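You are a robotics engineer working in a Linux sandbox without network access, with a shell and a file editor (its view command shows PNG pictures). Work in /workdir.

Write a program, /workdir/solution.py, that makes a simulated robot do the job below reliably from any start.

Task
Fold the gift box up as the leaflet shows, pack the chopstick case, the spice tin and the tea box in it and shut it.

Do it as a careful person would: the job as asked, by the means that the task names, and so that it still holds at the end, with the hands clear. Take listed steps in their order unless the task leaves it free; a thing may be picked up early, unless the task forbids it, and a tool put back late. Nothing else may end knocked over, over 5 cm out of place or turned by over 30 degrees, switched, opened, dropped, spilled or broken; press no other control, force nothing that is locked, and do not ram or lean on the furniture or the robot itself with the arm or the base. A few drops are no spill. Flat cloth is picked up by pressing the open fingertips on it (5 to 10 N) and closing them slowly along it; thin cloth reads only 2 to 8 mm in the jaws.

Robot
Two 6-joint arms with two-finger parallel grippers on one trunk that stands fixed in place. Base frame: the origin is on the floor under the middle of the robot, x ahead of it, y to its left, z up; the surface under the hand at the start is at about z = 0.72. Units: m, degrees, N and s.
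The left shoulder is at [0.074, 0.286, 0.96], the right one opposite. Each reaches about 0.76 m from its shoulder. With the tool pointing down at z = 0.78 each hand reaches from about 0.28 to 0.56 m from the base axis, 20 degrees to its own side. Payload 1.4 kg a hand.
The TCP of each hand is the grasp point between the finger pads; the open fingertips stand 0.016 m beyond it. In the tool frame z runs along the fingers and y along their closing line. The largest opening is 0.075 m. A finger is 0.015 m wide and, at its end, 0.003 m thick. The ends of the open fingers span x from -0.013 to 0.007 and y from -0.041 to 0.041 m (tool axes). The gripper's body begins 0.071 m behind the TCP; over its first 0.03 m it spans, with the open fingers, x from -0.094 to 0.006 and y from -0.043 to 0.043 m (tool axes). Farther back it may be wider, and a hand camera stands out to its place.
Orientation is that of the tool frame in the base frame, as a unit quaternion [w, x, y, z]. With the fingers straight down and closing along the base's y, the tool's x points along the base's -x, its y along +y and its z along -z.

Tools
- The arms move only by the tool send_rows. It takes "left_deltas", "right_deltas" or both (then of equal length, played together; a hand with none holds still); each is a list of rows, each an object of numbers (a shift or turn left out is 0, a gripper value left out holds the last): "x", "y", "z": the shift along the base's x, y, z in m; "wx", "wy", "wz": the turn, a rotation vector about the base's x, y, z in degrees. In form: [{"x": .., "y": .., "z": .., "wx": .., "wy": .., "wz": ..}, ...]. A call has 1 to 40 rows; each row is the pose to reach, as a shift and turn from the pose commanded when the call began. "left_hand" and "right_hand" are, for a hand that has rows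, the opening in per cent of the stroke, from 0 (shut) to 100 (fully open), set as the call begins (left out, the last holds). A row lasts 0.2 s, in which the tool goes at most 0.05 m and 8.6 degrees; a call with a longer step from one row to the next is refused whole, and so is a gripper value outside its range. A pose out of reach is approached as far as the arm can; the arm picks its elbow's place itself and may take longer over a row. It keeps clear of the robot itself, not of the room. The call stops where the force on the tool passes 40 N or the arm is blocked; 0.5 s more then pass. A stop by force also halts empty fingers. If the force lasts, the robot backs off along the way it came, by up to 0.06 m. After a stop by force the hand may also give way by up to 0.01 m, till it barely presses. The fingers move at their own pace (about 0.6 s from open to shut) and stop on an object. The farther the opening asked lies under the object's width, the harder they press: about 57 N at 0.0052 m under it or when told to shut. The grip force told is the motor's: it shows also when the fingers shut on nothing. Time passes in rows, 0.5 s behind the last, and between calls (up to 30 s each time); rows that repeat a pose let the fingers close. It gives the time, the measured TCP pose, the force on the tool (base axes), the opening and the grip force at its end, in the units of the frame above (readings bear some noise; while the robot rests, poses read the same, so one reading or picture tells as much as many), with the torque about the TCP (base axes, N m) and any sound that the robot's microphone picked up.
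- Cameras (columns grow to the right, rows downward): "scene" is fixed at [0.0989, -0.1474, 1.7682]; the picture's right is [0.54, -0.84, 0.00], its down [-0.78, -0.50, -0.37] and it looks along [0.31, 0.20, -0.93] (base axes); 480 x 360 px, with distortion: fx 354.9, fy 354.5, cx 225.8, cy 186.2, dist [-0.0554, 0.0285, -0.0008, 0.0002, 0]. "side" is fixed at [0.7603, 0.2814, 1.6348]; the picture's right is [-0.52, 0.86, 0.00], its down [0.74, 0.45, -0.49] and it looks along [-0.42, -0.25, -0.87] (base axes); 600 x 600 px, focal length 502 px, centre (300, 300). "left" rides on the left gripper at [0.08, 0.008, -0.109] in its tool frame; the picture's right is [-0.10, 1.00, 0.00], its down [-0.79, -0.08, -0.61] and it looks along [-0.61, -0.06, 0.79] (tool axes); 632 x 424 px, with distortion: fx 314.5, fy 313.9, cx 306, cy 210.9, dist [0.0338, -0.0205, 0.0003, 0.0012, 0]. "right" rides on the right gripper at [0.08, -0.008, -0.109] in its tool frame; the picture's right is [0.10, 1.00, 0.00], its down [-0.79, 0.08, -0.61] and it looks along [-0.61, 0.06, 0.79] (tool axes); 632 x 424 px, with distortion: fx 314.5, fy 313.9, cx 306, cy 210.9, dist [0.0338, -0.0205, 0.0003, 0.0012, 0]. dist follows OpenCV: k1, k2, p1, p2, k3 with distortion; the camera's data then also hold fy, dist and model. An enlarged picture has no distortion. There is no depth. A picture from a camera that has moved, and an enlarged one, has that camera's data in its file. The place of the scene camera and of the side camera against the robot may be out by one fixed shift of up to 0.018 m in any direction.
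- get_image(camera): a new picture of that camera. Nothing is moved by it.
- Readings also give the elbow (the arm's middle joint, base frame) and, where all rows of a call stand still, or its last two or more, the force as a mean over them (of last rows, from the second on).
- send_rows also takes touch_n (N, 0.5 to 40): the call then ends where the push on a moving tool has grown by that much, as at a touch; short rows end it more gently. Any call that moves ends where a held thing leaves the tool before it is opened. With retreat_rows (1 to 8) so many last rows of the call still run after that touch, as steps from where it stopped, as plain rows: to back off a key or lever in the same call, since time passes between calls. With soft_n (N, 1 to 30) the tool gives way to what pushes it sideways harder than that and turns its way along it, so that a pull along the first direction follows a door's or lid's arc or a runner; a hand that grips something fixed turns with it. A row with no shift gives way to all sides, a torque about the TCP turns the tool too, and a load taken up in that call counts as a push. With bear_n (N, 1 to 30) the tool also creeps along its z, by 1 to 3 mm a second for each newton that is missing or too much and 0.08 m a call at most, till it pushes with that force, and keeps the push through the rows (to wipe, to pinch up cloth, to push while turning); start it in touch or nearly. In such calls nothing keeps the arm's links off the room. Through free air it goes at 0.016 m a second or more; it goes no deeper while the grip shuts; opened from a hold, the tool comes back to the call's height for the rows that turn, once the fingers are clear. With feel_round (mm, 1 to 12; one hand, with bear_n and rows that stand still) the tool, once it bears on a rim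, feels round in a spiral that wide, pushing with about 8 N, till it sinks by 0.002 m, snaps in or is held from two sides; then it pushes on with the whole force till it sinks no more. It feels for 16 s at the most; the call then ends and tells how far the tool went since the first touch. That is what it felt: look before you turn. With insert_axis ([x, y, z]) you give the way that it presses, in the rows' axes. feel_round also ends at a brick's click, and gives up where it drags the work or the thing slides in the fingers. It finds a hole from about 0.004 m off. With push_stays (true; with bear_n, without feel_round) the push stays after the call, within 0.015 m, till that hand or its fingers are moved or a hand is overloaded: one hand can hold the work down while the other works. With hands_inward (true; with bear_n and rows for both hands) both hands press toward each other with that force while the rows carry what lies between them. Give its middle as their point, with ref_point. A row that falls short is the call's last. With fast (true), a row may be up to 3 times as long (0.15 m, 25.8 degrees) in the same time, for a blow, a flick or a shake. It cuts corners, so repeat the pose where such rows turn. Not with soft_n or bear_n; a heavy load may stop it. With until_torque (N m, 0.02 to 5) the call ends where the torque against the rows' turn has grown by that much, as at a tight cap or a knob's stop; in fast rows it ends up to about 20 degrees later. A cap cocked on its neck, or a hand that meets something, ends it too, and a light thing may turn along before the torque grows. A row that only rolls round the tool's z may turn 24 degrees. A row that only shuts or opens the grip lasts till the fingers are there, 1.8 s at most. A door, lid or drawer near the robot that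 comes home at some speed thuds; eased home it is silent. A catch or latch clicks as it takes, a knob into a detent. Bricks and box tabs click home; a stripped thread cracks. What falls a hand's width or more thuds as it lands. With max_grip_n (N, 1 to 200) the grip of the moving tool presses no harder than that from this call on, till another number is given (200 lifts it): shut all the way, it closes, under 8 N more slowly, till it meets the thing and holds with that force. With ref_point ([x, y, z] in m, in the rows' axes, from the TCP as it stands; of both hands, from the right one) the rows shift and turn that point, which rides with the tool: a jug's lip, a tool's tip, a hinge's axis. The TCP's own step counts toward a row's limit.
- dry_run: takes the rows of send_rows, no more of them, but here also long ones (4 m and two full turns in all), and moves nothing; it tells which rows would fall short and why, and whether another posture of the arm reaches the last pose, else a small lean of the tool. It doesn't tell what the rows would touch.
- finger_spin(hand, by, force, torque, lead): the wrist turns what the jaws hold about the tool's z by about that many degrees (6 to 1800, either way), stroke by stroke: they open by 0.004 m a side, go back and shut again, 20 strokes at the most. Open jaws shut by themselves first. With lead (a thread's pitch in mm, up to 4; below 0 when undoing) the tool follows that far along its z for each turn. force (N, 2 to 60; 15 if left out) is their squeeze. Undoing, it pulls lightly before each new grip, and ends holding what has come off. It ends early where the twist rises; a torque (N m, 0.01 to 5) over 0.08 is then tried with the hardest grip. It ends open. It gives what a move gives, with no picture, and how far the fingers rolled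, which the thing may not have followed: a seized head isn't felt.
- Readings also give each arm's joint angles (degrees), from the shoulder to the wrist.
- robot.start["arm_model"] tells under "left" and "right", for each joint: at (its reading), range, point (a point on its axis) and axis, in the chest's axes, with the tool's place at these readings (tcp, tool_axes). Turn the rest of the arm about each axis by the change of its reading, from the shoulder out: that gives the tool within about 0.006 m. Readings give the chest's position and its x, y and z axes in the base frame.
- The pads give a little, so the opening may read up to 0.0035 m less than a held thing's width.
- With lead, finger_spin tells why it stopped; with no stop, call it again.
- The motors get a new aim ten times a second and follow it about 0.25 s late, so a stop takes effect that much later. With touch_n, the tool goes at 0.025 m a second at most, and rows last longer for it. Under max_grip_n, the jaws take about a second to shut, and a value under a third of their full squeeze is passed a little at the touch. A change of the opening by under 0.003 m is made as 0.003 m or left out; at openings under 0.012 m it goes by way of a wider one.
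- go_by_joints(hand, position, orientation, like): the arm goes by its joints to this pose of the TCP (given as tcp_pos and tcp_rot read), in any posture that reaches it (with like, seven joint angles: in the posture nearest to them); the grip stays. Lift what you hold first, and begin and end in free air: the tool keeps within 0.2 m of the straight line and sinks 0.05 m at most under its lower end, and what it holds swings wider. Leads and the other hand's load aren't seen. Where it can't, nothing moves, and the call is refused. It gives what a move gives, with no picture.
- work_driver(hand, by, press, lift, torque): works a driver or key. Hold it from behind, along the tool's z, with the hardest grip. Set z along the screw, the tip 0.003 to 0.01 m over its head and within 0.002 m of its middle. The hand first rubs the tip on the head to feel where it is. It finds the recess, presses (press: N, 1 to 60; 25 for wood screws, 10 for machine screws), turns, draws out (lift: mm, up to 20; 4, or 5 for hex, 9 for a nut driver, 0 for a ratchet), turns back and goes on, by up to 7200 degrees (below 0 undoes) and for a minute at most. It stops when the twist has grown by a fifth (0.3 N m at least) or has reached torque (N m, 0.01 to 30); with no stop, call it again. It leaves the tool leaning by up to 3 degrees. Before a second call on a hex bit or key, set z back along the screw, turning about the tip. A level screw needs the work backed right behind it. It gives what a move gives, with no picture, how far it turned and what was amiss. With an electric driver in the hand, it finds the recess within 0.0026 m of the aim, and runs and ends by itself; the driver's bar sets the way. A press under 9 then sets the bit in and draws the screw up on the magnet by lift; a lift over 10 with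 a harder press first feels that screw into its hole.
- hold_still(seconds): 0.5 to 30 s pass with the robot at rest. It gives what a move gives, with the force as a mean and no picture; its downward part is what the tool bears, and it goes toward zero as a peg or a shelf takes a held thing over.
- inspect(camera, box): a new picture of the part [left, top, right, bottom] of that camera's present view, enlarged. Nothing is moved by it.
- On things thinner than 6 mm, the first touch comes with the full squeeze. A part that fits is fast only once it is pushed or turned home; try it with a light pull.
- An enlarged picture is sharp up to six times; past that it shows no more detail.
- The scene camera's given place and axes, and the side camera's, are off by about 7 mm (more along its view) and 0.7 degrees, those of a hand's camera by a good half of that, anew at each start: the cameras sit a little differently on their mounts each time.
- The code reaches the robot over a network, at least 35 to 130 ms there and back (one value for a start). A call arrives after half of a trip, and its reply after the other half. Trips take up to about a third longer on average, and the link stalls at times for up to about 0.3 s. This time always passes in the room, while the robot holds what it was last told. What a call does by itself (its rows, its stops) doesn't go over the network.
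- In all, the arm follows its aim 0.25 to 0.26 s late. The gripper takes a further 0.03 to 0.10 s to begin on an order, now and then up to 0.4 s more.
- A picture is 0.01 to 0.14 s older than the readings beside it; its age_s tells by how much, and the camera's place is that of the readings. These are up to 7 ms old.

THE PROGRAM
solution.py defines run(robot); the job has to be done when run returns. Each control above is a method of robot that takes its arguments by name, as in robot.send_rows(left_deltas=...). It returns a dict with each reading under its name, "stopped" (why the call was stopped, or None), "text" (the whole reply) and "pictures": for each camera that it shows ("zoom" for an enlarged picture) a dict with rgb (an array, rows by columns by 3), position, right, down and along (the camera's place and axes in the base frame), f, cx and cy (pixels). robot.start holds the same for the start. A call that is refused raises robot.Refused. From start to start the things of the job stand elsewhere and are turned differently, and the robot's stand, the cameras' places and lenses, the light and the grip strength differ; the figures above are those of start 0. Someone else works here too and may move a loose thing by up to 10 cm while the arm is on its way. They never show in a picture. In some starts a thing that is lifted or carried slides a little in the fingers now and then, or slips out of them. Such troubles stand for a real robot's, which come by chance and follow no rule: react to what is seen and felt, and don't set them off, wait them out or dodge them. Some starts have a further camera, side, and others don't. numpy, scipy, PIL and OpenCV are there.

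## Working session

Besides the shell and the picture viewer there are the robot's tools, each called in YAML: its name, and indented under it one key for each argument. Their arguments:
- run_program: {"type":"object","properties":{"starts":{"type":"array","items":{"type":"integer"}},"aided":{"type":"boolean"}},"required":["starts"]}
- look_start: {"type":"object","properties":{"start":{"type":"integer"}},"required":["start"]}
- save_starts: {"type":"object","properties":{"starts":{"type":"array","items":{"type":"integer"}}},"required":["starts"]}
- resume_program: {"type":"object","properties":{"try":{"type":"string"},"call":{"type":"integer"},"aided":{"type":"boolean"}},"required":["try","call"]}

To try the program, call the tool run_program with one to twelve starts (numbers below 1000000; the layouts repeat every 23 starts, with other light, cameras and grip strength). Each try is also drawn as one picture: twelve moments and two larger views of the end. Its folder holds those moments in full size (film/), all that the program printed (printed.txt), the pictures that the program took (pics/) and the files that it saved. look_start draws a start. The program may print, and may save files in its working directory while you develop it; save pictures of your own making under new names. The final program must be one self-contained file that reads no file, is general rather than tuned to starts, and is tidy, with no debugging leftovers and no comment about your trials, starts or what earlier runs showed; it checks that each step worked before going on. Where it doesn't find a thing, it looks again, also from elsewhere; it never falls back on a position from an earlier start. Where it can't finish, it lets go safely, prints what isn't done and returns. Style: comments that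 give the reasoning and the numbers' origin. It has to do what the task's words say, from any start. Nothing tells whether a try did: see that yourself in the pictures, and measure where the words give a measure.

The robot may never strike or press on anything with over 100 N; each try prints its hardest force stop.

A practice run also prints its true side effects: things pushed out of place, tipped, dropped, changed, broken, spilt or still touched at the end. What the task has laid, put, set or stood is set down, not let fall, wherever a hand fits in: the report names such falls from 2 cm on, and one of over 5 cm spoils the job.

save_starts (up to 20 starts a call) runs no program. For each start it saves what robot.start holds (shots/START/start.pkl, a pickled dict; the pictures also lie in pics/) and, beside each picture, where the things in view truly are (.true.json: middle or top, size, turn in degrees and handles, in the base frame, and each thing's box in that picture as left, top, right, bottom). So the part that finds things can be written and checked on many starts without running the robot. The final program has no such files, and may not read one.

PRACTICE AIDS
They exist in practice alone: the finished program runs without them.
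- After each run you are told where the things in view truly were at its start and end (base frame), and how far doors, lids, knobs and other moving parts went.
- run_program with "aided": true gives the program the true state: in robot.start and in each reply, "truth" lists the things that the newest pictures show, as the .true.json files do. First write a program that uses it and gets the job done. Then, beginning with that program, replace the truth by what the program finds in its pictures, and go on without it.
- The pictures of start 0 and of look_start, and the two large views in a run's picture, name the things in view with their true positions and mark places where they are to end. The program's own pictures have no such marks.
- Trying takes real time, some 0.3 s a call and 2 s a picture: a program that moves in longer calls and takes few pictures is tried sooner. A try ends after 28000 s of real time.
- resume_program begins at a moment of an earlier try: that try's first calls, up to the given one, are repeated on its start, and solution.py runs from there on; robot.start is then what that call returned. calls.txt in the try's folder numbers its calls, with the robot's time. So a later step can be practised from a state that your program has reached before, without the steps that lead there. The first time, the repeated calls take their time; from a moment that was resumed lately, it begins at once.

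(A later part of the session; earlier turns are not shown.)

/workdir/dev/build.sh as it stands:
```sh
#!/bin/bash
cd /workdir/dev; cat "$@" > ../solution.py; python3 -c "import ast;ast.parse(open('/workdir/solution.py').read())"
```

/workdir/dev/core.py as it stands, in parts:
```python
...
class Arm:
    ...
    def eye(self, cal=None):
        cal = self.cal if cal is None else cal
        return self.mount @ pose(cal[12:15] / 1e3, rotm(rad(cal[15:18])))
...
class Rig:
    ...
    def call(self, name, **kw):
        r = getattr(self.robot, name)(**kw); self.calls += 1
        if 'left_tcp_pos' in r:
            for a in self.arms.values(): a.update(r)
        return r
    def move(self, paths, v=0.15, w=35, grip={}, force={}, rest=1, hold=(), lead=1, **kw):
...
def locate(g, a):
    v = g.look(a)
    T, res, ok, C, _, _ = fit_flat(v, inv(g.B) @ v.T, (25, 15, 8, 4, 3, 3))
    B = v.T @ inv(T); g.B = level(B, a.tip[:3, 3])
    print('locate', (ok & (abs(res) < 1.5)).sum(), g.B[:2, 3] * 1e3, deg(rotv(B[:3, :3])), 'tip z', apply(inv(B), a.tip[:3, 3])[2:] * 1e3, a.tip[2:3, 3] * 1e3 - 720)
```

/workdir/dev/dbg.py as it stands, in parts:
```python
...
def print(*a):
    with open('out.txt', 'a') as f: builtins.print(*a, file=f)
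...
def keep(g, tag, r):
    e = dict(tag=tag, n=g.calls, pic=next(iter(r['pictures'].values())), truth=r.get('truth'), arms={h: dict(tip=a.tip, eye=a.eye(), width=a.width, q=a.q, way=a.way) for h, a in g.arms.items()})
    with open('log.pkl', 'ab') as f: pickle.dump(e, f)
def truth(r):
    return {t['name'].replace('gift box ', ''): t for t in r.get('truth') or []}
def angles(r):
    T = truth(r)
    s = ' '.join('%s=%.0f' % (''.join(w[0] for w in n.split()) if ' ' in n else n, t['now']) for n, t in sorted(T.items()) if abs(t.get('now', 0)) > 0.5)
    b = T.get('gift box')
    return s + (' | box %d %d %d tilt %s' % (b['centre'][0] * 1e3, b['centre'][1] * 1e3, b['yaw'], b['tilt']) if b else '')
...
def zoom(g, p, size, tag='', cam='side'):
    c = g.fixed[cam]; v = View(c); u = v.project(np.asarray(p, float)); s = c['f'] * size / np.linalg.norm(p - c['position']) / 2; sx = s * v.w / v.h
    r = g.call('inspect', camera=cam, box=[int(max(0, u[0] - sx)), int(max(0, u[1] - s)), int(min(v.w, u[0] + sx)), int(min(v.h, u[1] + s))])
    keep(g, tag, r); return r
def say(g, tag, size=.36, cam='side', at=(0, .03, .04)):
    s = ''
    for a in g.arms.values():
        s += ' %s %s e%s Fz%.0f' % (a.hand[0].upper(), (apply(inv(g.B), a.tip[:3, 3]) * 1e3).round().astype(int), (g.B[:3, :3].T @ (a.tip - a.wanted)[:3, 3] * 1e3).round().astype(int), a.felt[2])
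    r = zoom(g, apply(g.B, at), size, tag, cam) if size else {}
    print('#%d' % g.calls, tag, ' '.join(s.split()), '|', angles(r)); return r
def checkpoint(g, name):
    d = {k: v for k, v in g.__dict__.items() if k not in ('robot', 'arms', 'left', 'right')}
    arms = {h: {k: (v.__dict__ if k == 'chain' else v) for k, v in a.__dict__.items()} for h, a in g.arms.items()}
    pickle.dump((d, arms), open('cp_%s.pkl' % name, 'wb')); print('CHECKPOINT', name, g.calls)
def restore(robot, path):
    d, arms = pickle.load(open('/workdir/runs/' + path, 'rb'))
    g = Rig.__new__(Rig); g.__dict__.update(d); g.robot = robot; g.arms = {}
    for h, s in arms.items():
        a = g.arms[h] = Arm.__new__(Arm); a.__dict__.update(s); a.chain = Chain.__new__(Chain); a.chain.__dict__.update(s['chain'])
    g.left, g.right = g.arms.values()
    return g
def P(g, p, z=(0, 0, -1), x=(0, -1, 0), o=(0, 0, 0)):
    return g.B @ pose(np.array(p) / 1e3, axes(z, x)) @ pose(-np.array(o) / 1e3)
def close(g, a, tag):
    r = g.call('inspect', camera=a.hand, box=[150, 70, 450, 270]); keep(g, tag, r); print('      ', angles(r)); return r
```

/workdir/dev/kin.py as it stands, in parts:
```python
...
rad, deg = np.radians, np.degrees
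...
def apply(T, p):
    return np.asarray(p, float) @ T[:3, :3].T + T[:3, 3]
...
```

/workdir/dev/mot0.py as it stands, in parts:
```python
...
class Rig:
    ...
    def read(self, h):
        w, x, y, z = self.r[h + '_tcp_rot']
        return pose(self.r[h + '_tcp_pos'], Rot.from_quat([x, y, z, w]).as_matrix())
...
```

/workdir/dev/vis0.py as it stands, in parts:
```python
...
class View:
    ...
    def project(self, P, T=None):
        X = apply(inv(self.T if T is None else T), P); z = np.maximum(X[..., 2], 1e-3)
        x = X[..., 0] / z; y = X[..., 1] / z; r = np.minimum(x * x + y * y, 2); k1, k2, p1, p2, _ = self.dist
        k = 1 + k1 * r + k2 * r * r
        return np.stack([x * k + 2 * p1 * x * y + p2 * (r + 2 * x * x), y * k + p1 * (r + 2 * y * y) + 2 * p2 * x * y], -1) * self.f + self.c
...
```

View /workdir/dev/t.png

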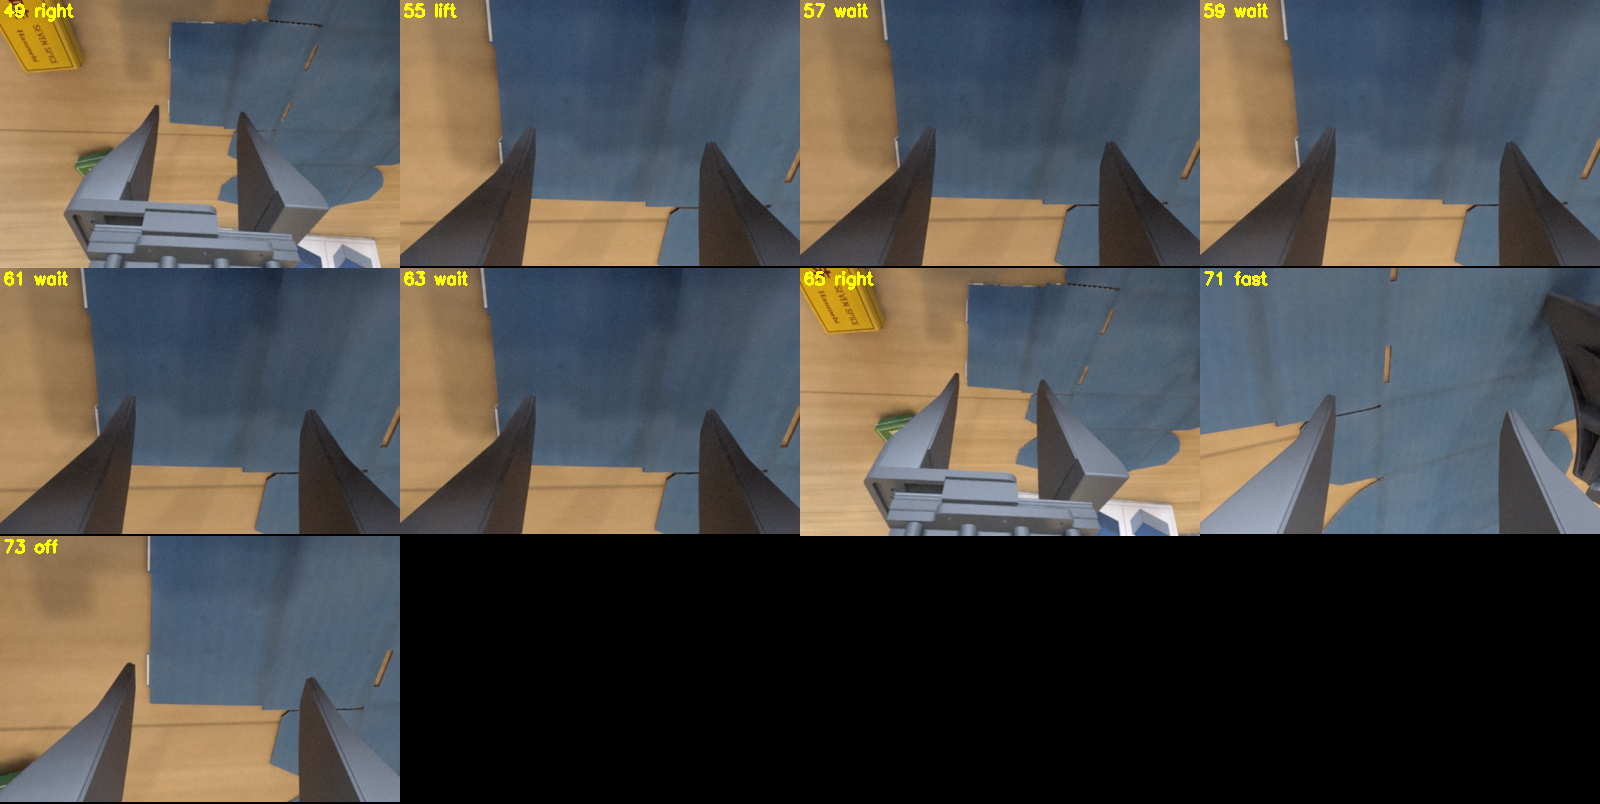

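```bash
cd /workdir && cat > dev/e4.py <<'E'
def run(robot):
    g = restore(robot, '006_start4/cp_cal.pkl'); L, R = g.left, g.right
    F = lambda *f: g.B[:3, :3] @ f
    H = lambda x, z: P(g, (x - 30, 0, z), (.25, 0, -1))
    Q = lambda x, z, al: P(g, (x, 0, z), (-np.tan(rad(al)), 0, -1), o=(0, -30, 0))
    def macro(tag):
        u = View(g.fixed['right']).project(np.array([0, -.03, 0]), R.eye()).astype(int).tolist()
        r = g.call('inspect', camera='right', box=[u[0] - 52, u[1] - 35, u[0] + 53, u[1] + 35]); keep(g, tag, r); T = truth(r)
        print('    ', [T[n]['now'] for n in ('right outer wall', 'right wall top', 'right inner wall') if n in T], angles(r))
    def engage(al, press, N):
        g.move({L: H(0, 20), R: Q(225, 60, al)}, grip={L: 0, R: .06}); locate(g, R)
        g.move({L: H(0, 2), R: Q(223, 1, al)}, v=.08)
        g.move({L: H(0, 2), R: Q(223, 1, al)}, force={L: F(0, 0, -7), R: F(0, 0, -press)})
        g.move({L: H(9, 2)}, force={L: F(7, 0, -7)}, v=.01)
        g.move({L: H(9, 2), R: Q(223, 1, al)}, force={L: F(3, 0, -14), R: F(-N, 0, -press)}); say(g, 'load', 0); macro('load')
    engage(4, 15, 4)
    g.move({R: Q(222, 16, 4)}, force={R: F(-4, 0, 0)}, rest=0, v=.03); say(g, 'lift', 0); macro('lift')
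    for t in (1, 2, 4, 8):
        g.call('hold_still', seconds=t); say(g, 'wait', 0); macro('wait')
    engage(4, 15, 4)
    g.move({R: [Q(222, 4, 4), Q(222, 16, 6), Q(212, 42, 13), Q(190, 65, 20), Q(165, 75, 27)]}, force={R: F(-4, 0, 0)}, rest=0, v=.24, w=42); say(g, 'fast', 0); close(g, R, 'fast')
    g.move({R: Q(230, 60, 10)}); close(g, R, 'off')
E
dev/build.sh kin.py vis0.py core.py dbg.py e4.py
```

```text
(no output)
```

resume_program:
  try: "006_start4"
  call: 47
  aided: true

```text
start 4: the program ran to its end; ended at 101 s after 28 calls; force stops 0; side effects: gift box is still touched; picture: runs/015_start4/film.png
truly, at the start (base frame, m): gift box middle [0.332, 0.069, 0.721], turned -90.0 degrees; chopstick case middle [0.431, 0.337, 0.728], turned 170.0 degrees; gift box inside top [0.336, 0.069, 0.722], turned -90.0 degrees; spice tin middle [0.288, -0.252, 0.729], turned 9.0 degrees; tea box middle [0.471, -0.228, 0.729], turned 17.0 degrees; gift box right inner wall middle [0.332, -0.119, 0.721], turned to 0.0 degrees (shut 90.0, open 0.0); gift box right wall top middle [0.332, -0.087, 0.721], turned to 0.0 degrees (shut 90.0, open 0.0); gift box right outer wall middle [0.332, -0.053, 0.721], turned to -0.0 degrees (shut 90.0, open 0.0); gift box left outer wall middle [0.333, 0.191, 0.721], turned to -0.0 degrees (shut 90.0, open 0.0); gift box left back ear middle [0.418, 0.182, 0.721], turned to 0.0 degrees (shut 90.0, open 0.0); gift box back wall middle [0.419, 0.068, 0.721], turned to -0.0 degrees (shut 90.0, open 0.0); gift box right front ear middle [0.247, -0.044, 0.721], turned to -0.0 degrees (shut 90.0, open 0.0); gift box left wall top middle [0.333, 0.224, 0.721], turned to 0.0 degrees (shut 90.0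, open 0.0); gift box right back ear middle [0.417, -0.045, 0.721], turned to 0.0 degrees (shut 90.0, open 0.0); gift box left front ear middle [0.247, 0.182, 0.721], turned to -0.0 degrees (shut 90.0, open 0.0); gift box front wall middle [0.246, 0.069, 0.721], turned to 0.0 degrees (shut 90.0, open 0.0)
truly, at the end (base frame, m): gift box middle [0.334, 0.053, 0.721], turned -90.0 degrees; chopstick case middle [0.431, 0.337, 0.728], turned 170.0 degrees; gift box inside top [0.338, 0.053, 0.722], turned -90.0 degrees; spice tin middle [0.288, -0.252, 0.729], turned 9.0 degrees; tea box middle [0.471, -0.228, 0.729], turned 17.0 degrees; gift box right inner wall middle [0.335, -0.135, 0.722], turned to -0.3 degrees (shut 90.0, open 0.0); gift box right wall top middle [0.335, -0.102, 0.722], turned to -0.3 degrees (shut 90.0, open 0.0); gift box back wall middle [0.421, 0.053, 0.721], turned to 0.0 degrees (shut 90.0, open 0.0); gift box front wall middle [0.248, 0.052, 0.721], turned to 0.0 degrees (shut 90.0, open 0.0); gift box left outer wall middle [0.333, 0.175, 0.721], turned to 0.0 degrees (shut 90.0, open 0.0); gift box right outer wall middle [0.335, -0.069, 0.721], turned to 0.6 degrees (shut 90.0, open 0.0); gift box left back ear middle [0.419, 0.167, 0.721], turned to 0.0 degrees (shut 90.0, open 0.0); gift box left front ear middle [0.248, 0.165, 0.721], turned to 0.0 degrees (shut 90.0, open 0.0); gift box left wall top middle [0.333, 0.208, 0.721], turned to -0.0 degrees (shut 90.0, open 0.0); gift box right front ear middle [0.25, -0.061, 0.721], turned to 0.0 degrees (shut 90.0, open 0.0); gift box right back ear middle [0.42, -0.06, 0.721], turned to 0.0 degrees (shut 90.0, open 0.0)
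truly, parts that move: gift box right inner wall turns from 90 (shut) to 0 (open) degrees: 0 at the start, -0.3 to 6.2 on the way, -0.3 at the end; gift box right wall top turns from 90 (shut) to 0 (open) degrees: 0 at the start, -0.3 to 6.3 on the way, -0.3 at the end; gift box right outer wall turns from 90 (shut) to 0 (open) degrees: -0 at the start, -0 to 2.3 on the way, 0.6 at the end; gift box left outer wall turns from 90 (shut) to 0 (open) degrees: -0 at the start, -0 to -0 on the way, 0 at the end; gift box left back ear turns from 90 (shut) to 0 (open) degrees: 0 at the start, 0 to 0 on the way, 0 at the end; gift box back wall turns from 90 (shut) to 0 (open) degrees: -0 at the start, -0 to -0 on the way, 0 at the end; gift box right front ear turns from 90 (shut) to 0 (open) degrees: -0 at the start, -0 to -0 on the way, 0 at the end; gift box left wall top turns from 90 (shut) to 0 (open) degrees: 0 at the start, 0 to 0 on the way, -0 at the end
```

```bash
cd /workdir && dev/last 4 400
```

```text
015_start4
locate 144 [332.7  69.3] [  0.3   0.  -89.9] tip z [61.1] [60.8]
#53 load L [-15 2 0] e[ 6 2 -2] Fz12 R [195 -1 -1] e[ 2 0 -4] Fz4 | 
     [0.0, 0.0, -0.0]  | box 334 59 -90 tilt 0
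#55 lift L [-15 2 1] e[ 6 2 -2] Fz12 R [193 1 18] e[1 1 0] Fz-3 | 
     [2.2, 5.9, 5.8] riw=6 row=2 rwt=6 | box 334 59 -90 tilt 0
#57 wait L [-15 2 1] e[ 6 2 -2] Fz13 R [193 1 18] e[1 1 0] Fz-2 | 
     [1.9, 6.3, 6.2] riw=6 row=2 rwt=6 | box 334 59 -90 tilt 0
#59 wait L [-15 2 1] e[ 6 2 -2] Fz14 R [193 1 18] e[1 1 0] Fz-3 | 
     [1.9, 6.3, 6.2] riw=6 row=2 rwt=6 | box 334 59 -90 tilt 0
#61 wait L [-15 2 1] e[ 6 2 -2] Fz14 R [193 1 18] e[1 1 0] Fz-3 | 
     [1.9, 6.3, 6.2] riw=6 row=2 rwt=6 | box 334 59 -90 tilt 0
#63 wait L [-15 2 1] e[ 6 2 -2] Fz14 R [193 1 18] e[1 1 0] Fz-3 | 
     [1.9, 6.3, 6.2] riw=6 row=2 rwt=6 | box 334 59 -90 tilt 0
locate 163 [334.7  61.1] [  0.2  -0.1 -89.8] tip z [65.6] [64.9]
#70 load L [-15 1 0] e[ 6 1 -2] Fz15 R [193 -1 -1] e[ 0 -1 -4] Fz13 | 
     [0.0, 0.0, 0.1]  | box 334 53 -90 tilt 0
#72 fast L [-15 2 1] e[ 6 2 -1] Fz13 R [127 2 95] e[-12 2 6] Fz-1 | 
       row=1 | box 334 53 -90 tilt 0
       row=1 | box 334 53 -90 tilt 0
```

View /workdir/dev/t.png

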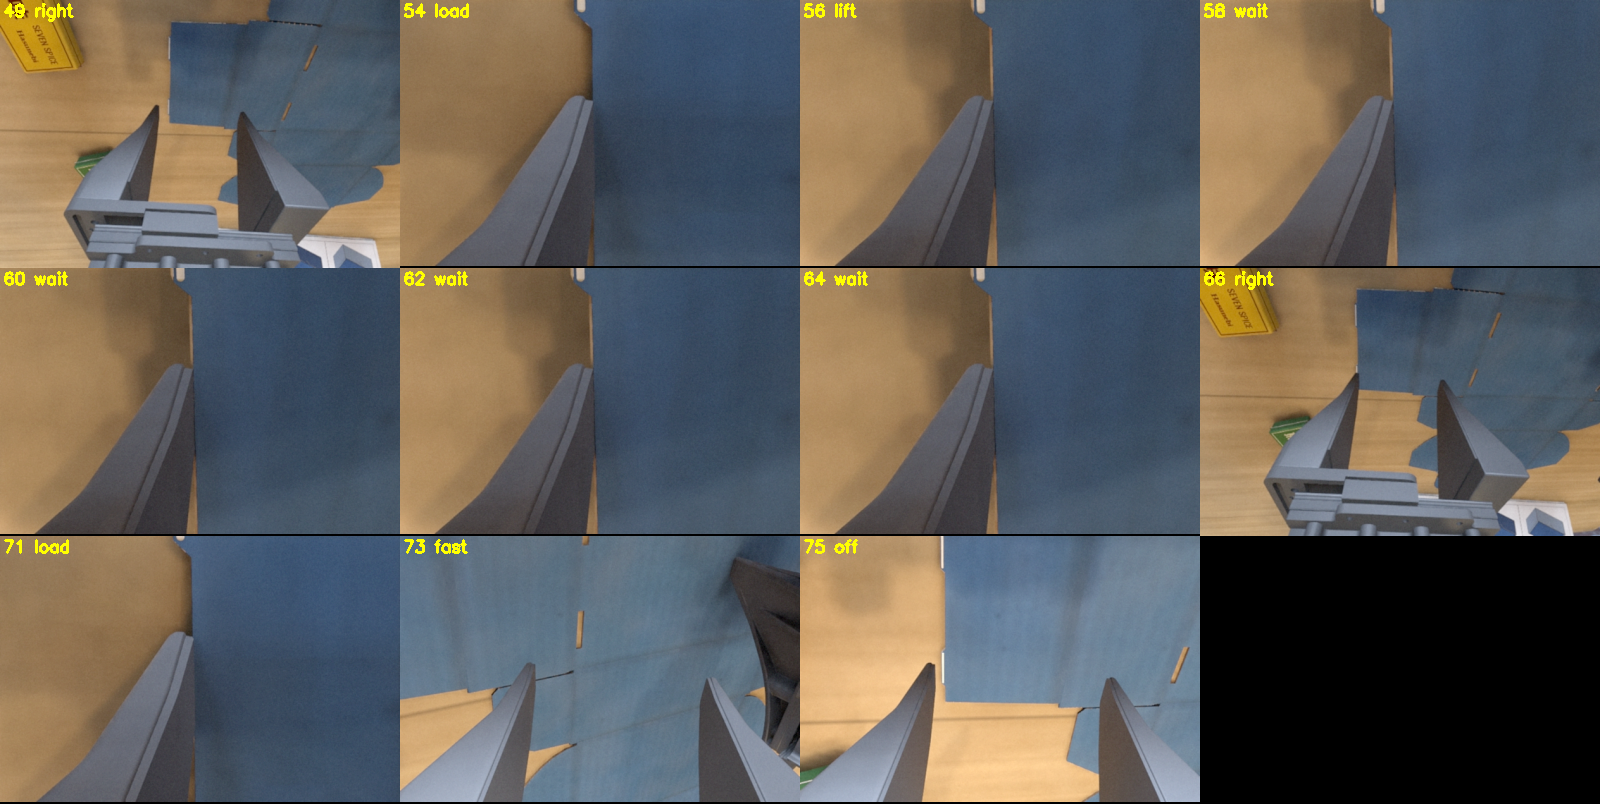

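```bash
cd /workdir && python3 - <<'E'
s=open('dev/e4.py').read()
s=s[:s.index("    engage(4, 15, 4)")]+'''    engage(4, 15, 4)
    for f in (8, 16, 24, 32, 40, 50, 60, 70, 80):
        c, s = np.cos(rad(f)), np.sin(rad(f))
        g.move({R: Q(160 + 63 * c, 2 + 63 * s, 4)}, force={R: F(-5 * c, 0, -4 * s)}, rest=0, v=.03); say(g, 'lift', 0); macro('lift')
    g.move({R: Q(170, 90, 4)}); g.move({R: Q(230, 90, 4)}); close(g, R, 'off')
'''
open('dev/e4.py','w').write(s)
E
dev/build.sh kin.py vis0.py core.py dbg.py e4.py
```

```text
(no output)
```

resume_program:
  try: "006_start4"
  call: 47
  aided: true

```text
start 4: the program ran to its end; ended at 84 s after 28 calls; force stops 0; side effects: gift box is still touched; picture: runs/016_start4/film.png
truly, at the start (base frame, m): gift box middle [0.332, 0.069, 0.721], turned -90.0 degrees; chopstick case middle [0.431, 0.337, 0.728], turned 170.0 degrees; gift box inside top [0.336, 0.069, 0.722], turned -90.0 degrees; spice tin middle [0.288, -0.252, 0.729], turned 9.0 degrees; tea box middle [0.471, -0.228, 0.729], turned 17.0 degrees; gift box right inner wall middle [0.332, -0.119, 0.721], turned to 0.0 degrees (shut 90.0, open 0.0); gift box right wall top middle [0.332, -0.087, 0.721], turned to 0.0 degrees (shut 90.0, open 0.0); gift box right outer wall middle [0.332, -0.053, 0.721], turned to -0.0 degrees (shut 90.0, open 0.0); gift box left outer wall middle [0.333, 0.191, 0.721], turned to -0.0 degrees (shut 90.0, open 0.0); gift box left back ear middle [0.418, 0.182, 0.721], turned to 0.0 degrees (shut 90.0, open 0.0); gift box back wall middle [0.419, 0.068, 0.721], turned to -0.0 degrees (shut 90.0, open 0.0); gift box right front ear middle [0.247, -0.044, 0.721], turned to -0.0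 degrees (shut 90.0, open 0.0); gift box left wall top middle [0.333, 0.224, 0.721], turned to 0.0 degrees (shut 90.0, open 0.0); gift box right back ear middle [0.417, -0.045, 0.721], turned to 0.0 degrees (shut 90.0, open 0.0); gift box left front ear middle [0.247, 0.182, 0.721], turned to -0.0 degrees (shut 90.0, open 0.0); gift box front wall middle [0.246, 0.069, 0.721], turned to 0.0 degrees (shut 90.0, open 0.0)
truly, at the end (base frame, m): gift box middle [0.334, 0.059, 0.721], turned -90.0 degrees; chopstick case middle [0.431, 0.337, 0.728], turned 170.0 degrees; gift box inside top [0.338, 0.059, 0.722], turned -90.0 degrees; spice tin middle [0.288, -0.252, 0.729], turned 9.0 degrees; tea box middle [0.471, -0.228, 0.729], turned 17.0 degrees; gift box front wall middle [0.248, 0.059, 0.721], turned to 0.0 degrees (shut 90.0, open 0.0); gift box back wall middle [0.421, 0.059, 0.721], turned to 0.0 degrees (shut 90.0, open 0.0); gift box left outer wall middle [0.334, 0.181, 0.721], turned to 0.0 degrees (shut 90.0, open 0.0); gift box right inner wall middle [0.335, -0.129, 0.721], turned to 1.2 degrees (shut 90.0, open 0.0); gift box right wall top middle [0.335, -0.096, 0.721], turned to -0.8 degrees (shut 90.0, open 0.0); gift box left front ear middle [0.248, 0.172, 0.721], turned to 0.0 degrees (shut 90.0, open 0.0); gift box left back ear middle [0.419, 0.172, 0.721], turned to 0.0 degrees (shut 90.0, open 0.0); gift box left wall top middle [0.334, 0.214, 0.721], turned to 0.0 degrees (shut 90.0, open 0.0); gift box right outer wall middle [0.335, -0.063, 0.721], turned to 0.1 degrees (shut 90.0, open 0.0); gift box right front ear middle [0.249, -0.055, 0.721], turned to 0.0 degrees (shut 90.0, open 0.0); gift box right back ear middle [0.42,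 -0.054, 0.721], turned to 0.0 degrees (shut 90.0, open 0.0)
truly, parts that move: gift box right inner wall turns from 90 (shut) to 0 (open) degrees: 0 at the start, 0 to 13.7 on the way, 1.2 at the end; gift box right wall top turns from 90 (shut) to 0 (open) degrees: 0 at the start, -0.9 to 13.5 on the way, -0.8 at the end; gift box right outer wall turns from 90 (shut) to 0 (open) degrees: -0 at the start, -0 to 2.4 on the way, 0.1 at the end; gift box left outer wall turns from 90 (shut) to 0 (open) degrees: -0 at the start, -0 to -0 on the way, 0 at the end; gift box left back ear turns from 90 (shut) to 0 (open) degrees: 0 at the start, 0 to 0 on the way, 0 at the end; gift box back wall turns from 90 (shut) to 0 (open) degrees: -0 at the start, -0 to -0 on the way, 0 at the end; gift box right front ear turns from 90 (shut) to 0 (open) degrees: -0 at the start, -0 to -0 on the way, 0 at the end; gift box left wall top turns from 90 (shut) to 0 (open) degrees: 0 at the start, 0 to 0 on the way, 0 at the end
```

```bash
cd /workdir && dev/last 4 400
```

```text
016_start4
locate 144 [332.7  69.3] [  0.3   0.  -89.9] tip z [61.1] [60.8]
#53 load L [-16 2 1] e[ 5 2 -2] Fz12 R [196 0 0] e[ 3 0 -4] Fz4 | 
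     [0.0, -0.0, 0.0]  | box 334 59 -90 tilt 0
#55 lift L [-16 2 1] e[ 5 2 -2] Fz14 R [194 1 12] e[ 1 1 -1] Fz-2 | 
     [2.4, 2.9, 2.8] riw=3 row=2 rwt=3 | box 334 59 -90 tilt 0
#57 lift L [-16 2 1] e[ 5 2 -2] Fz13 R [192 1 21] e[ 1 1 -1] Fz-2 | 
     [-0.0, 9.2, 9.2] riw=9 rwt=9 | box 334 59 -90 tilt 0
#59 lift L [-16 2 1] e[ 5 2 -2] Fz14 R [189 1 30] e[1 1 0] Fz-3 | 
     [-0.0, 13.5, 13.7] riw=14 rwt=14 | box 334 59 -90 tilt 0
#61 lift L [-16 2 1] e[ 5 2 -2] Fz13 R [181 -1 37] e[-3 0 0] Fz-3 | 
     [0.1, -0.8, 1.2] riw=1 rwt=-1 | box 334 59 -90 tilt 0
#63 lift L [-16 2 1] e[ 5 2 -2] Fz13 R [162 0 44] e[-16 0 -1] Fz-2 | 
     [0.1, -0.8, 1.2] riw=1 rwt=-1 | box 334 59 -90 tilt 0
#65 lift L [-16 2 1] e[ 5 2 -2] Fz13 R [155 -1 52] e[-16 -1 -1] Fz-3 | 
     [0.1, -0.8, 1.2] riw=1 rwt=-1 | box 334 59 -90 tilt 0
#67 lift L [-16 2 1] e[ 5 2 -2] Fz12 R [150 -1 58] e[-12 -1 -1] Fz-2 | 
     [0.1, -0.8, 1.2] riw=1 rwt=-1 | box 334 59 -90 tilt 0
#69 lift L [-16 2 1] e[ 5 2 -2] Fz13 R [144 -5 59] e[-7 -5 -4] Fz1 | 
     [0.1, -0.8, 1.2] riw=1 rwt=-1 | box 334 59 -90 tilt 0
#71 lift L [-16 2 1] e[ 5 2 -2] Fz13 R [138 -5 60] e[-3 -5 -6] Fz2 | 
     [0.1, -0.8, 1.2] riw=1 rwt=-1 | box 334 59 -90 tilt 0
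       riw=1 rwt=-1 | box 334 59 -90 tilt 0
```

View /workdir/dev/t.png

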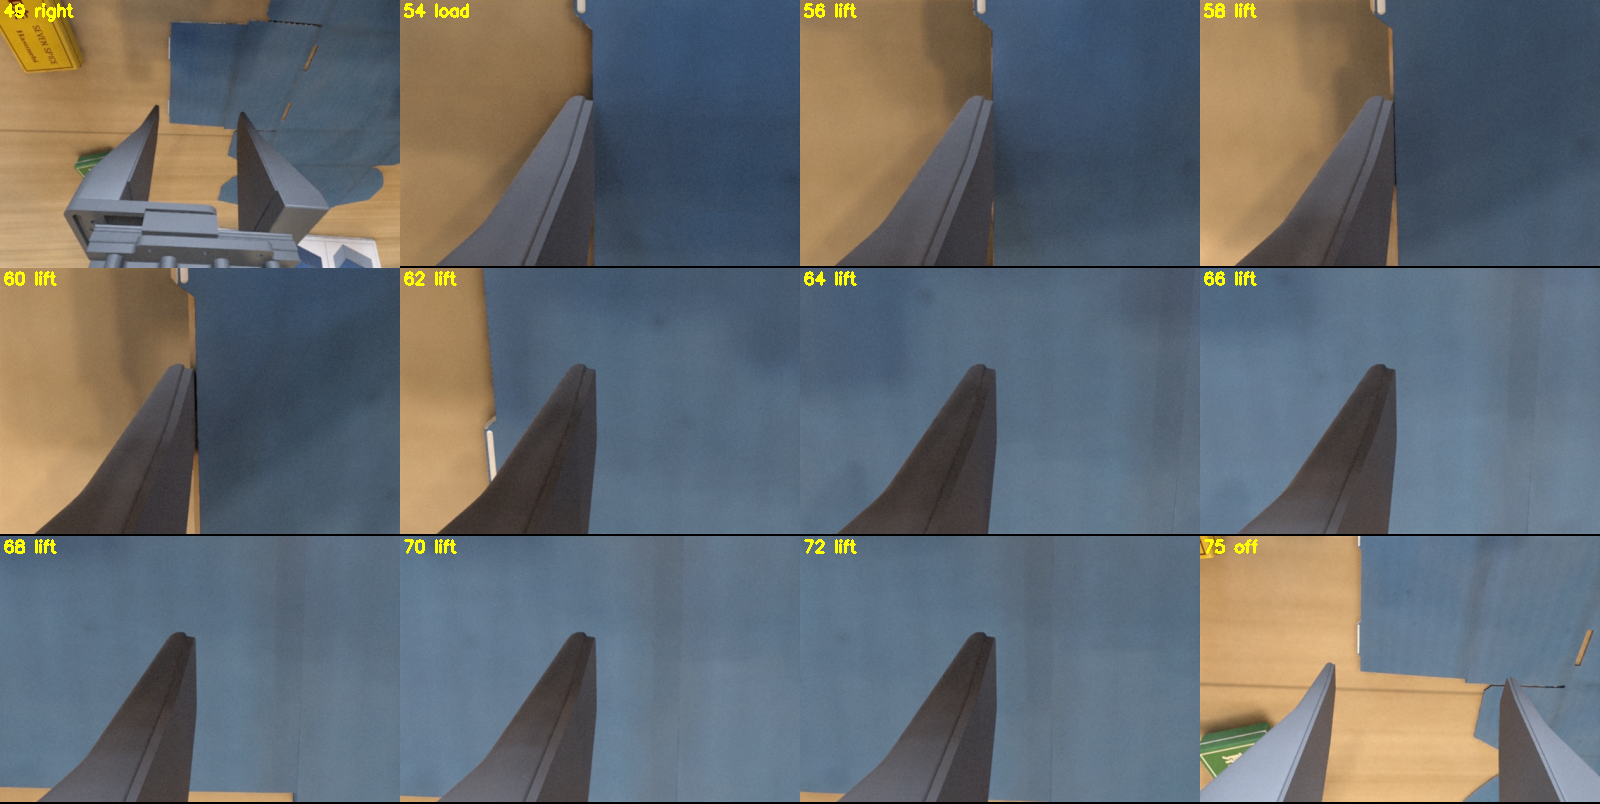

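```bash
cd /workdir && cat > dev/e4.py <<'E'
def run(robot):
    g = restore(robot, '006_start4/cp_cal.pkl'); L, R = g.left, g.right
    F = lambda *f: g.B[:3, :3] @ f
    H = lambda x, z: P(g, (x - 60, 0, z), (.25, 0, -1))
    Q = lambda x, z, al: P(g, (x, 0, z), (-np.tan(rad(al)), 0, -1), o=(0, -15, 0))
    def macro(tag):
        u = View(g.fixed['right']).project(np.array([0, -.015, 0]), R.eye()).astype(int).tolist()
        r = g.call('inspect', camera='right', box=[u[0] - 52, u[1] - 35, u[0] + 53, u[1] + 35]); keep(g, tag, r); T = truth(r)
        return [T[n]['now'] for n in ('right outer wall', 'right wall top', 'right inner wall') if n in T]
    def engage(al, press, N):
        g.move({L: H(0, 20), R: Q(225, 60, al)}, grip={L: 0, R: .03}); locate(g, R)
        g.move({L: H(0, 2), R: Q(222, 1, al)}, v=.08)
        g.move({L: H(0, 2), R: Q(222, 1, al)}, force={L: F(0, 0, -7), R: F(0, 0, -press)})
        g.move({L: H(7, 2)}, force={L: F(7, 0, -9)}, v=.01)
        g.move({L: H(7, 2), R: Q(222, 1, al)}, force={L: F(N - 1, 0, -10 - N), R: F(-N, 0, -press)}); say(g, 'load', 0)
    for al, N, roll in ((8, 10, 0), (8, 3.5, 0), (8, 6, -.6), (8, 6, 1), (20, 6, 0)):
        engage(al, 12, N); out = []
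        for f in (6, 14, 22, 30, 38, 46, 54, 62):
            c, s = np.cos(rad(f)), np.sin(rad(f))
            g.move({R: Q(159 + 63 * c, 2 + 63 * s, al + roll * f)}, force={R: F(-N * c, 0, -N * .8 * s)}, rest=0, v=.03); m = macro('lift'); out.append(m)
            if sum(m) < f / 2: break
        print(al, N, roll, out)
        g.move({R: Q(190, 90, al)}); m = macro('off'); print('off', m)
        if sum(m) > 10: break
    checkpoint(g, 'a')
E
dev/build.sh kin.py vis0.py core.py dbg.py e4.py
```

```text
(no output)
```

resume_program:
  try: "006_start4"
  call: 47
  aided: true

```text
start 4: the program ran to its end; ended at 81 s after 24 calls; force stops 0; side effects: gift box is still touched; picture: runs/017_start4/film.png
truly, at the start (base frame, m): gift box middle [0.332, 0.069, 0.721], turned -90.0 degrees; chopstick case middle [0.431, 0.337, 0.728], turned 170.0 degrees; gift box inside top [0.336, 0.069, 0.722], turned -90.0 degrees; spice tin middle [0.288, -0.252, 0.729], turned 9.0 degrees; tea box middle [0.471, -0.228, 0.729], turned 17.0 degrees; gift box right inner wall middle [0.332, -0.119, 0.721], turned to 0.0 degrees (shut 90.0, open 0.0); gift box right wall top middle [0.332, -0.087, 0.721], turned to 0.0 degrees (shut 90.0, open 0.0); gift box right outer wall middle [0.332, -0.053, 0.721], turned to -0.0 degrees (shut 90.0, open 0.0); gift box left outer wall middle [0.333, 0.191, 0.721], turned to -0.0 degrees (shut 90.0, open 0.0); gift box left back ear middle [0.418, 0.182, 0.721], turned to 0.0 degrees (shut 90.0, open 0.0); gift box back wall middle [0.419, 0.068, 0.721], turned to -0.0 degrees (shut 90.0, open 0.0); gift box right front ear middle [0.247, -0.044, 0.721], turned to -0.0 degrees (shut 90.0, open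 0.0); gift box left wall top middle [0.333, 0.224, 0.721], turned to 0.0 degrees (shut 90.0, open 0.0); gift box right back ear middle [0.417, -0.045, 0.721], turned to 0.0 degrees (shut 90.0, open 0.0); gift box left front ear middle [0.247, 0.182, 0.721], turned to -0.0 degrees (shut 90.0, open 0.0); gift box front wall middle [0.246, 0.069, 0.721], turned to 0.0 degrees (shut 90.0, open 0.0)
truly, at the end (base frame, m): gift box middle [0.334, 0.056, 0.721], turned -90.0 degrees; chopstick case middle [0.431, 0.337, 0.728], turned 170.0 degrees; gift box inside top [0.338, 0.056, 0.722], turned -90.0 degrees; spice tin middle [0.288, -0.252, 0.729], turned 9.0 degrees; tea box middle [0.471, -0.228, 0.729], turned 17.0 degrees; gift box left outer wall middle [0.334, 0.178, 0.721], turned to 0.0 degrees (shut 90.0, open 0.0); gift box left wall top middle [0.334, 0.211, 0.721], turned to 0.0 degrees (shut 90.0, open 0.0); gift box right inner wall middle [0.334, -0.13, 0.733], turned to 23.2 degrees (shut 90.0, open 0.0); gift box left front ear middle [0.248, 0.169, 0.721], turned to 0.0 degrees (shut 90.0, open 0.0); gift box left back ear middle [0.419, 0.169, 0.721], turned to 0.0 degrees (shut 90.0, open 0.0); gift box front wall middle [0.247, 0.056, 0.721], turned to 0.0 degrees (shut 90.0, open 0.0); gift box back wall middle [0.421, 0.056, 0.721], turned to 0.0 degrees (shut 90.0, open 0.0); gift box right wall top middle [0.334, -0.099, 0.721], turned to -0.8 degrees (shut 90.0, open 0.0); gift box right outer wall middle [0.334, -0.066, 0.721], turned to 0.1 degrees (shut 90.0, open 0.0); gift box left inner wall middle [0.334, 0.244, 0.721], turned to 0.0 degrees (shut 90.0, open 0.0); gift box right back ear middle [0.419, -0.057, 0.721], turned to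 0.0 degrees (shut 90.0, open 0.0)
truly, parts that move: gift box right inner wall turns from 90 (shut) to 0 (open) degrees: 0 at the start, 0 to 54.6 on the way, 23.2 at the end; gift box right wall top turns from 90 (shut) to 0 (open) degrees: 0 at the start, -0.8 to 14 on the way, -0.8 at the end; gift box right outer wall turns from 90 (shut) to 0 (open) degrees: -0 at the start, -0 to 1.3 on the way, 0.1 at the end; gift box left outer wall turns from 90 (shut) to 0 (open) degrees: -0 at the start, -0 to -0 on the way, 0 at the end; gift box left back ear turns from 90 (shut) to 0 (open) degrees: 0 at the start, 0 to 0 on the way, 0 at the end; gift box back wall turns from 90 (shut) to 0 (open) degrees: -0 at the start, -0 to -0 on the way, 0 at the end; gift box right front ear turns from 90 (shut) to 0 (open) degrees: -0 at the start, -0 to -0 on the way, 0 at the end; gift box left wall top turns from 90 (shut) to 0 (open) degrees: 0 at the start, 0 to 0 on the way, 0 at the end
```

```bash
cd /workdir && dev/last
```

```text
017_start4
locate 131 [332.7  68.9] [  0.2   0.  -89.9] tip z [61.4] [60.6]
#53 load L [-48 -1 1] e[ 5 -1 -1] Fz19 R [207 1 1] e[ 0 1 -3] Fz9 | 
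8 10 0 [[-0.0, 4.4, 4.5], [-0.0, 8.2, 8.9], [-0.0, 11.9, 13.0], [-0.0, 14.0, 20.3], [-0.0, 14.0, 27.4], [-0.0, 13.2, 36.1], [-0.0, 10.9, 47.0], [-0.0, 10.5, 54.6]]
off [0.1, -0.8, 23.2]
CHECKPOINT a 71
```

```bash
cd /workdir
cat > dev/e5.py <<'E'
def run(robot):
    g = restore(robot, '017_start4/cp_a.pkl'); L, R = g.left, g.right
    F = lambda *f: g.B[:3, :3] @ f
    def m(tag):
        r = zoom(g, apply(g.B, (.1, 0, .03)), .3, tag, 'scene'); T = truth(r)
        print(tag, [T[n]['now'] if n in T else None for n in ('right outer wall', 'right wall top', 'right inner wall')], angles(r))
    def arc(an, r=50): return P(g, (95 + r * np.cos(rad(an)) + 4 * np.sin(rad(an)), 0, max(4, r * np.sin(rad(an)) - 4 * np.cos(rad(an)))), (-1 if an < 100 else -.6, 0, -1))
    g.move({L: L.wanted, R: P(g, (240, 0, 60), (-1, 0, -1))}, grip={R: 0}, force={L: F(0, 0, -12)})
    g.move({R: [P(g, p, (-1, 0, -1)) for p in ((235, 0, 8), (205, 0, 8), (185, 0, 30), (150, 0, 40))]}, v=.05); m('under')
    for a1 in (60, 90, 110, 130, 150, 170):
        g.move({R: [arc(a) for a in np.arange(40, a1 + 1, 10)]}, v=.06); say(g, 'push %d' % a1, 0); m('push')
        g.move({R: [arc(a) for a in np.arange(a1, 39, -10)] + [P(g, (175, 0, 25), (-1, 0, -1))]}, v=.1); m('back')
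        if a1 == 110:
            g.call('hold_still', seconds=20); m('wait')
            g.move({R: [arc(a) for a in np.arange(40, a1 + 1, 10)]}, v=.06); g.call('hold_still', seconds=20); m('held')
            g.move({R: [arc(a) for a in np.arange(a1, 39, -10)] + [P(g, (175, 0, 25), (-1, 0, -1))]}, v=.1); m('back')
    checkpoint(g, 'a')
E
dev/build.sh kin.py vis0.py core.py dbg.py e5.py
```

```text
(no output)
```

resume_program:
  try: "017_start4"
  call: 71
  aided: true

```text
start 4: the program ran to its end; ended at 176 s after 34 calls; force stops 0; side effects: gift box is still touched; picture: runs/018_start4/film.png
truly, at the start (base frame, m): gift box middle [0.332, 0.069, 0.721], turned -90.0 degrees; chopstick case middle [0.431, 0.337, 0.728], turned 170.0 degrees; gift box inside top [0.336, 0.069, 0.722], turned -90.0 degrees; spice tin middle [0.288, -0.252, 0.729], turned 9.0 degrees; tea box middle [0.471, -0.228, 0.729], turned 17.0 degrees; gift box right inner wall middle [0.332, -0.119, 0.721], turned to 0.0 degrees (shut 90.0, open 0.0); gift box right wall top middle [0.332, -0.087, 0.721], turned to 0.0 degrees (shut 90.0, open 0.0); gift box right outer wall middle [0.332, -0.053, 0.721], turned to -0.0 degrees (shut 90.0, open 0.0); gift box left outer wall middle [0.333, 0.191, 0.721], turned to -0.0 degrees (shut 90.0, open 0.0); gift box left back ear middle [0.418, 0.182, 0.721], turned to 0.0 degrees (shut 90.0, open 0.0); gift box back wall middle [0.419, 0.068, 0.721], turned to -0.0 degrees (shut 90.0, open 0.0); gift box right front ear middle [0.247, -0.044, 0.721], turned to -0.0 degrees (shut 90.0, open 0.0); gift box left wall top middle [0.333, 0.224, 0.721], turned to 0.0 degrees (shut 90.0, open 0.0); gift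 box right back ear middle [0.417, -0.045, 0.721], turned to 0.0 degrees (shut 90.0, open 0.0); gift box left front ear middle [0.247, 0.182, 0.721], turned to -0.0 degrees (shut 90.0, open 0.0); gift box front wall middle [0.246, 0.069, 0.721], turned to 0.0 degrees (shut 90.0, open 0.0)
truly, at the end (base frame, m): gift box middle [0.334, 0.056, 0.721], turned -90.0 degrees; chopstick case middle [0.431, 0.337, 0.728], turned 170.0 degrees; gift box inside top [0.338, 0.056, 0.722], turned -90.0 degrees; spice tin middle [0.288, -0.252, 0.729], turned 9.0 degrees; tea box middle [0.471, -0.228, 0.729], turned 17.0 degrees; gift box left outer wall middle [0.334, 0.178, 0.721], turned to 0.0 degrees (shut 90.0, open 0.0); gift box right outer wall middle [0.334, -0.034, 0.752], turned to 90.2 degrees (shut 90.0, open 0.0); gift box right wall top middle [0.334, -0.034, 0.785], turned to 0.3 degrees (shut 90.0, open 0.0); gift box left wall top middle [0.334, 0.212, 0.721], turned to 0.0 degrees (shut 90.0, open 0.0); gift box left front ear middle [0.249, 0.169, 0.721], turned to 0.0 degrees (shut 90.0, open 0.0); gift box left back ear middle [0.419, 0.169, 0.721], turned to 0.0 degrees (shut 90.0, open 0.0); gift box front wall middle [0.247, 0.056, 0.721], turned to 0.0 degrees (shut 90.0, open 0.0); gift box right front ear middle [0.248, -0.057, 0.721], turned to 0.0 degrees (shut 90.0, open 0.0); gift box back wall middle [0.421, 0.056, 0.721], turned to 0.0 degrees (shut 90.0, open 0.0); gift box right inner wall middle [0.334, -0.023, 0.816], turned to 22.0 degrees (shut 90.0, open 0.0); gift box right back ear middle [0.419, -0.057, 0.721], turned to 0.0 degrees (shut 90.0, open 0.0)
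truly, parts that move: gift box right inner wall turns from 90 (shut) to 0 (open) degrees: 0 at the start, 0 to 54.6 on the way, 22 at the end; gift box right wall top turns from 90 (shut) to 0 (open) degrees: 0 at the start, -0.8 to 14 on the way, 0.3 at the end; gift box right outer wall turns from 90 (shut) to 0 (open) degrees: -0 at the start, -0 to 168.4 on the way, 90.2 at the end; gift box left outer wall turns from 90 (shut) to 0 (open) degrees: -0 at the start, -0 to -0 on the way, 0 at the end; gift box left back ear turns from 90 (shut) to 0 (open) degrees: 0 at the start, 0 to 0 on the way, 0 at the end; gift box back wall turns from 90 (shut) to 0 (open) degrees: -0 at the start, -0 to -0 on the way, 0 at the end; gift box right front ear turns from 90 (shut) to 0 (open) degrees: -0 at the start, -0 to -0 on the way, 0 at the end; gift box left wall top turns from 90 (shut) to 0 (open) degrees: 0 at the start, 0 to 0 on the way, 0 at the end
```

```bash
cd /workdir && dev/last 6 300
```

```text
018_start4
under [37.0, 2.3, 25.0] riw=25 row=37 rwt=2 | box 334 56 -90 tilt 0
#75 push 60 L [-46 1 0] e[ 6 1 -2] Fz13 R [128 -2 37] e[ 5 -2 -4] Fz-3 | 
push [58.3, 1.4, 23.7] riw=24 row=58 rwt=1 | box 334 56 -90 tilt 0
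back [25.8, 1.3, 23.7] riw=24 row=26 rwt=1 | box 334 56 -90 tilt 0
#79 push 90 L [-46 1 0] e[ 6 1 -2] Fz12 R [102 1 48] e[ 3 1 -2] Fz-2 | 
push [93.3, 1.4, 24.3] riw=24 row=93 rwt=1 | box 334 56 -90 tilt 0
back [44.5, 1.4, 24.3] riw=24 row=44 rwt=1 | box 334 56 -90 tilt 0
#83 push 110 L [-46 1 0] e[ 6 1 -2] Fz15 R [81 5 50] e[-1 5 1] Fz2 | 
push [115.4, 1.3, 24.2] riw=24 row=115 rwt=1 | box 334 56 -90 tilt 0
back [56.3, 1.3, 24.1] riw=24 row=56 rwt=1 | box 334 56 -90 tilt 0
wait [56.3, 1.3, 24.1] riw=24 row=56 rwt=1 | box 334 56 -90 tilt 0
held [115.6, 1.2, 24.1] riw=24 row=116 rwt=1 | box 334 56 -90 tilt 0
back [66.8, 1.2, 24.1] riw=24 row=67 rwt=1 | box 334 56 -90 tilt 0
#94 push 130 L [-46 1 0] e[ 6 1 -2] Fz13 R [67 3 41] e[1 3 0] Fz1 | 
push [131.9, 1.2, 24.1] riw=24 row=132 rwt=1 | box 334 56 -90 tilt 0
back [71.3, 1.2, 24.1] riw=24 row=71 rwt=1 | box 334 56 -90 tilt 0
#98 push 150 L [-46 1 0] e[ 6 1 -2] Fz12 R [55 4 28] e[1 4 0] Fz3 | 
push [150.2, 1.2, 24.1] riw=24 row=150 rwt=1 | box 334 56 -90 tilt 0
back [79.6, 1.2, 24.1] riw=24 row=80 rwt=1 | box 334 56 -90 tilt 0
#102 push 170 L [-46 1 0] e[ 6 1 -2] Fz13 R [49 2 13] e[3 2 0] Fz3 | 
push [168.4, 0.3, 22.0] riw=22 row=168 | box 334 56 -90 tilt 0
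back [90.2, 0.3, 22.0] riw=22 row=90 | box 334 56 -90 tilt 0
CHECKPOINT a 105
```

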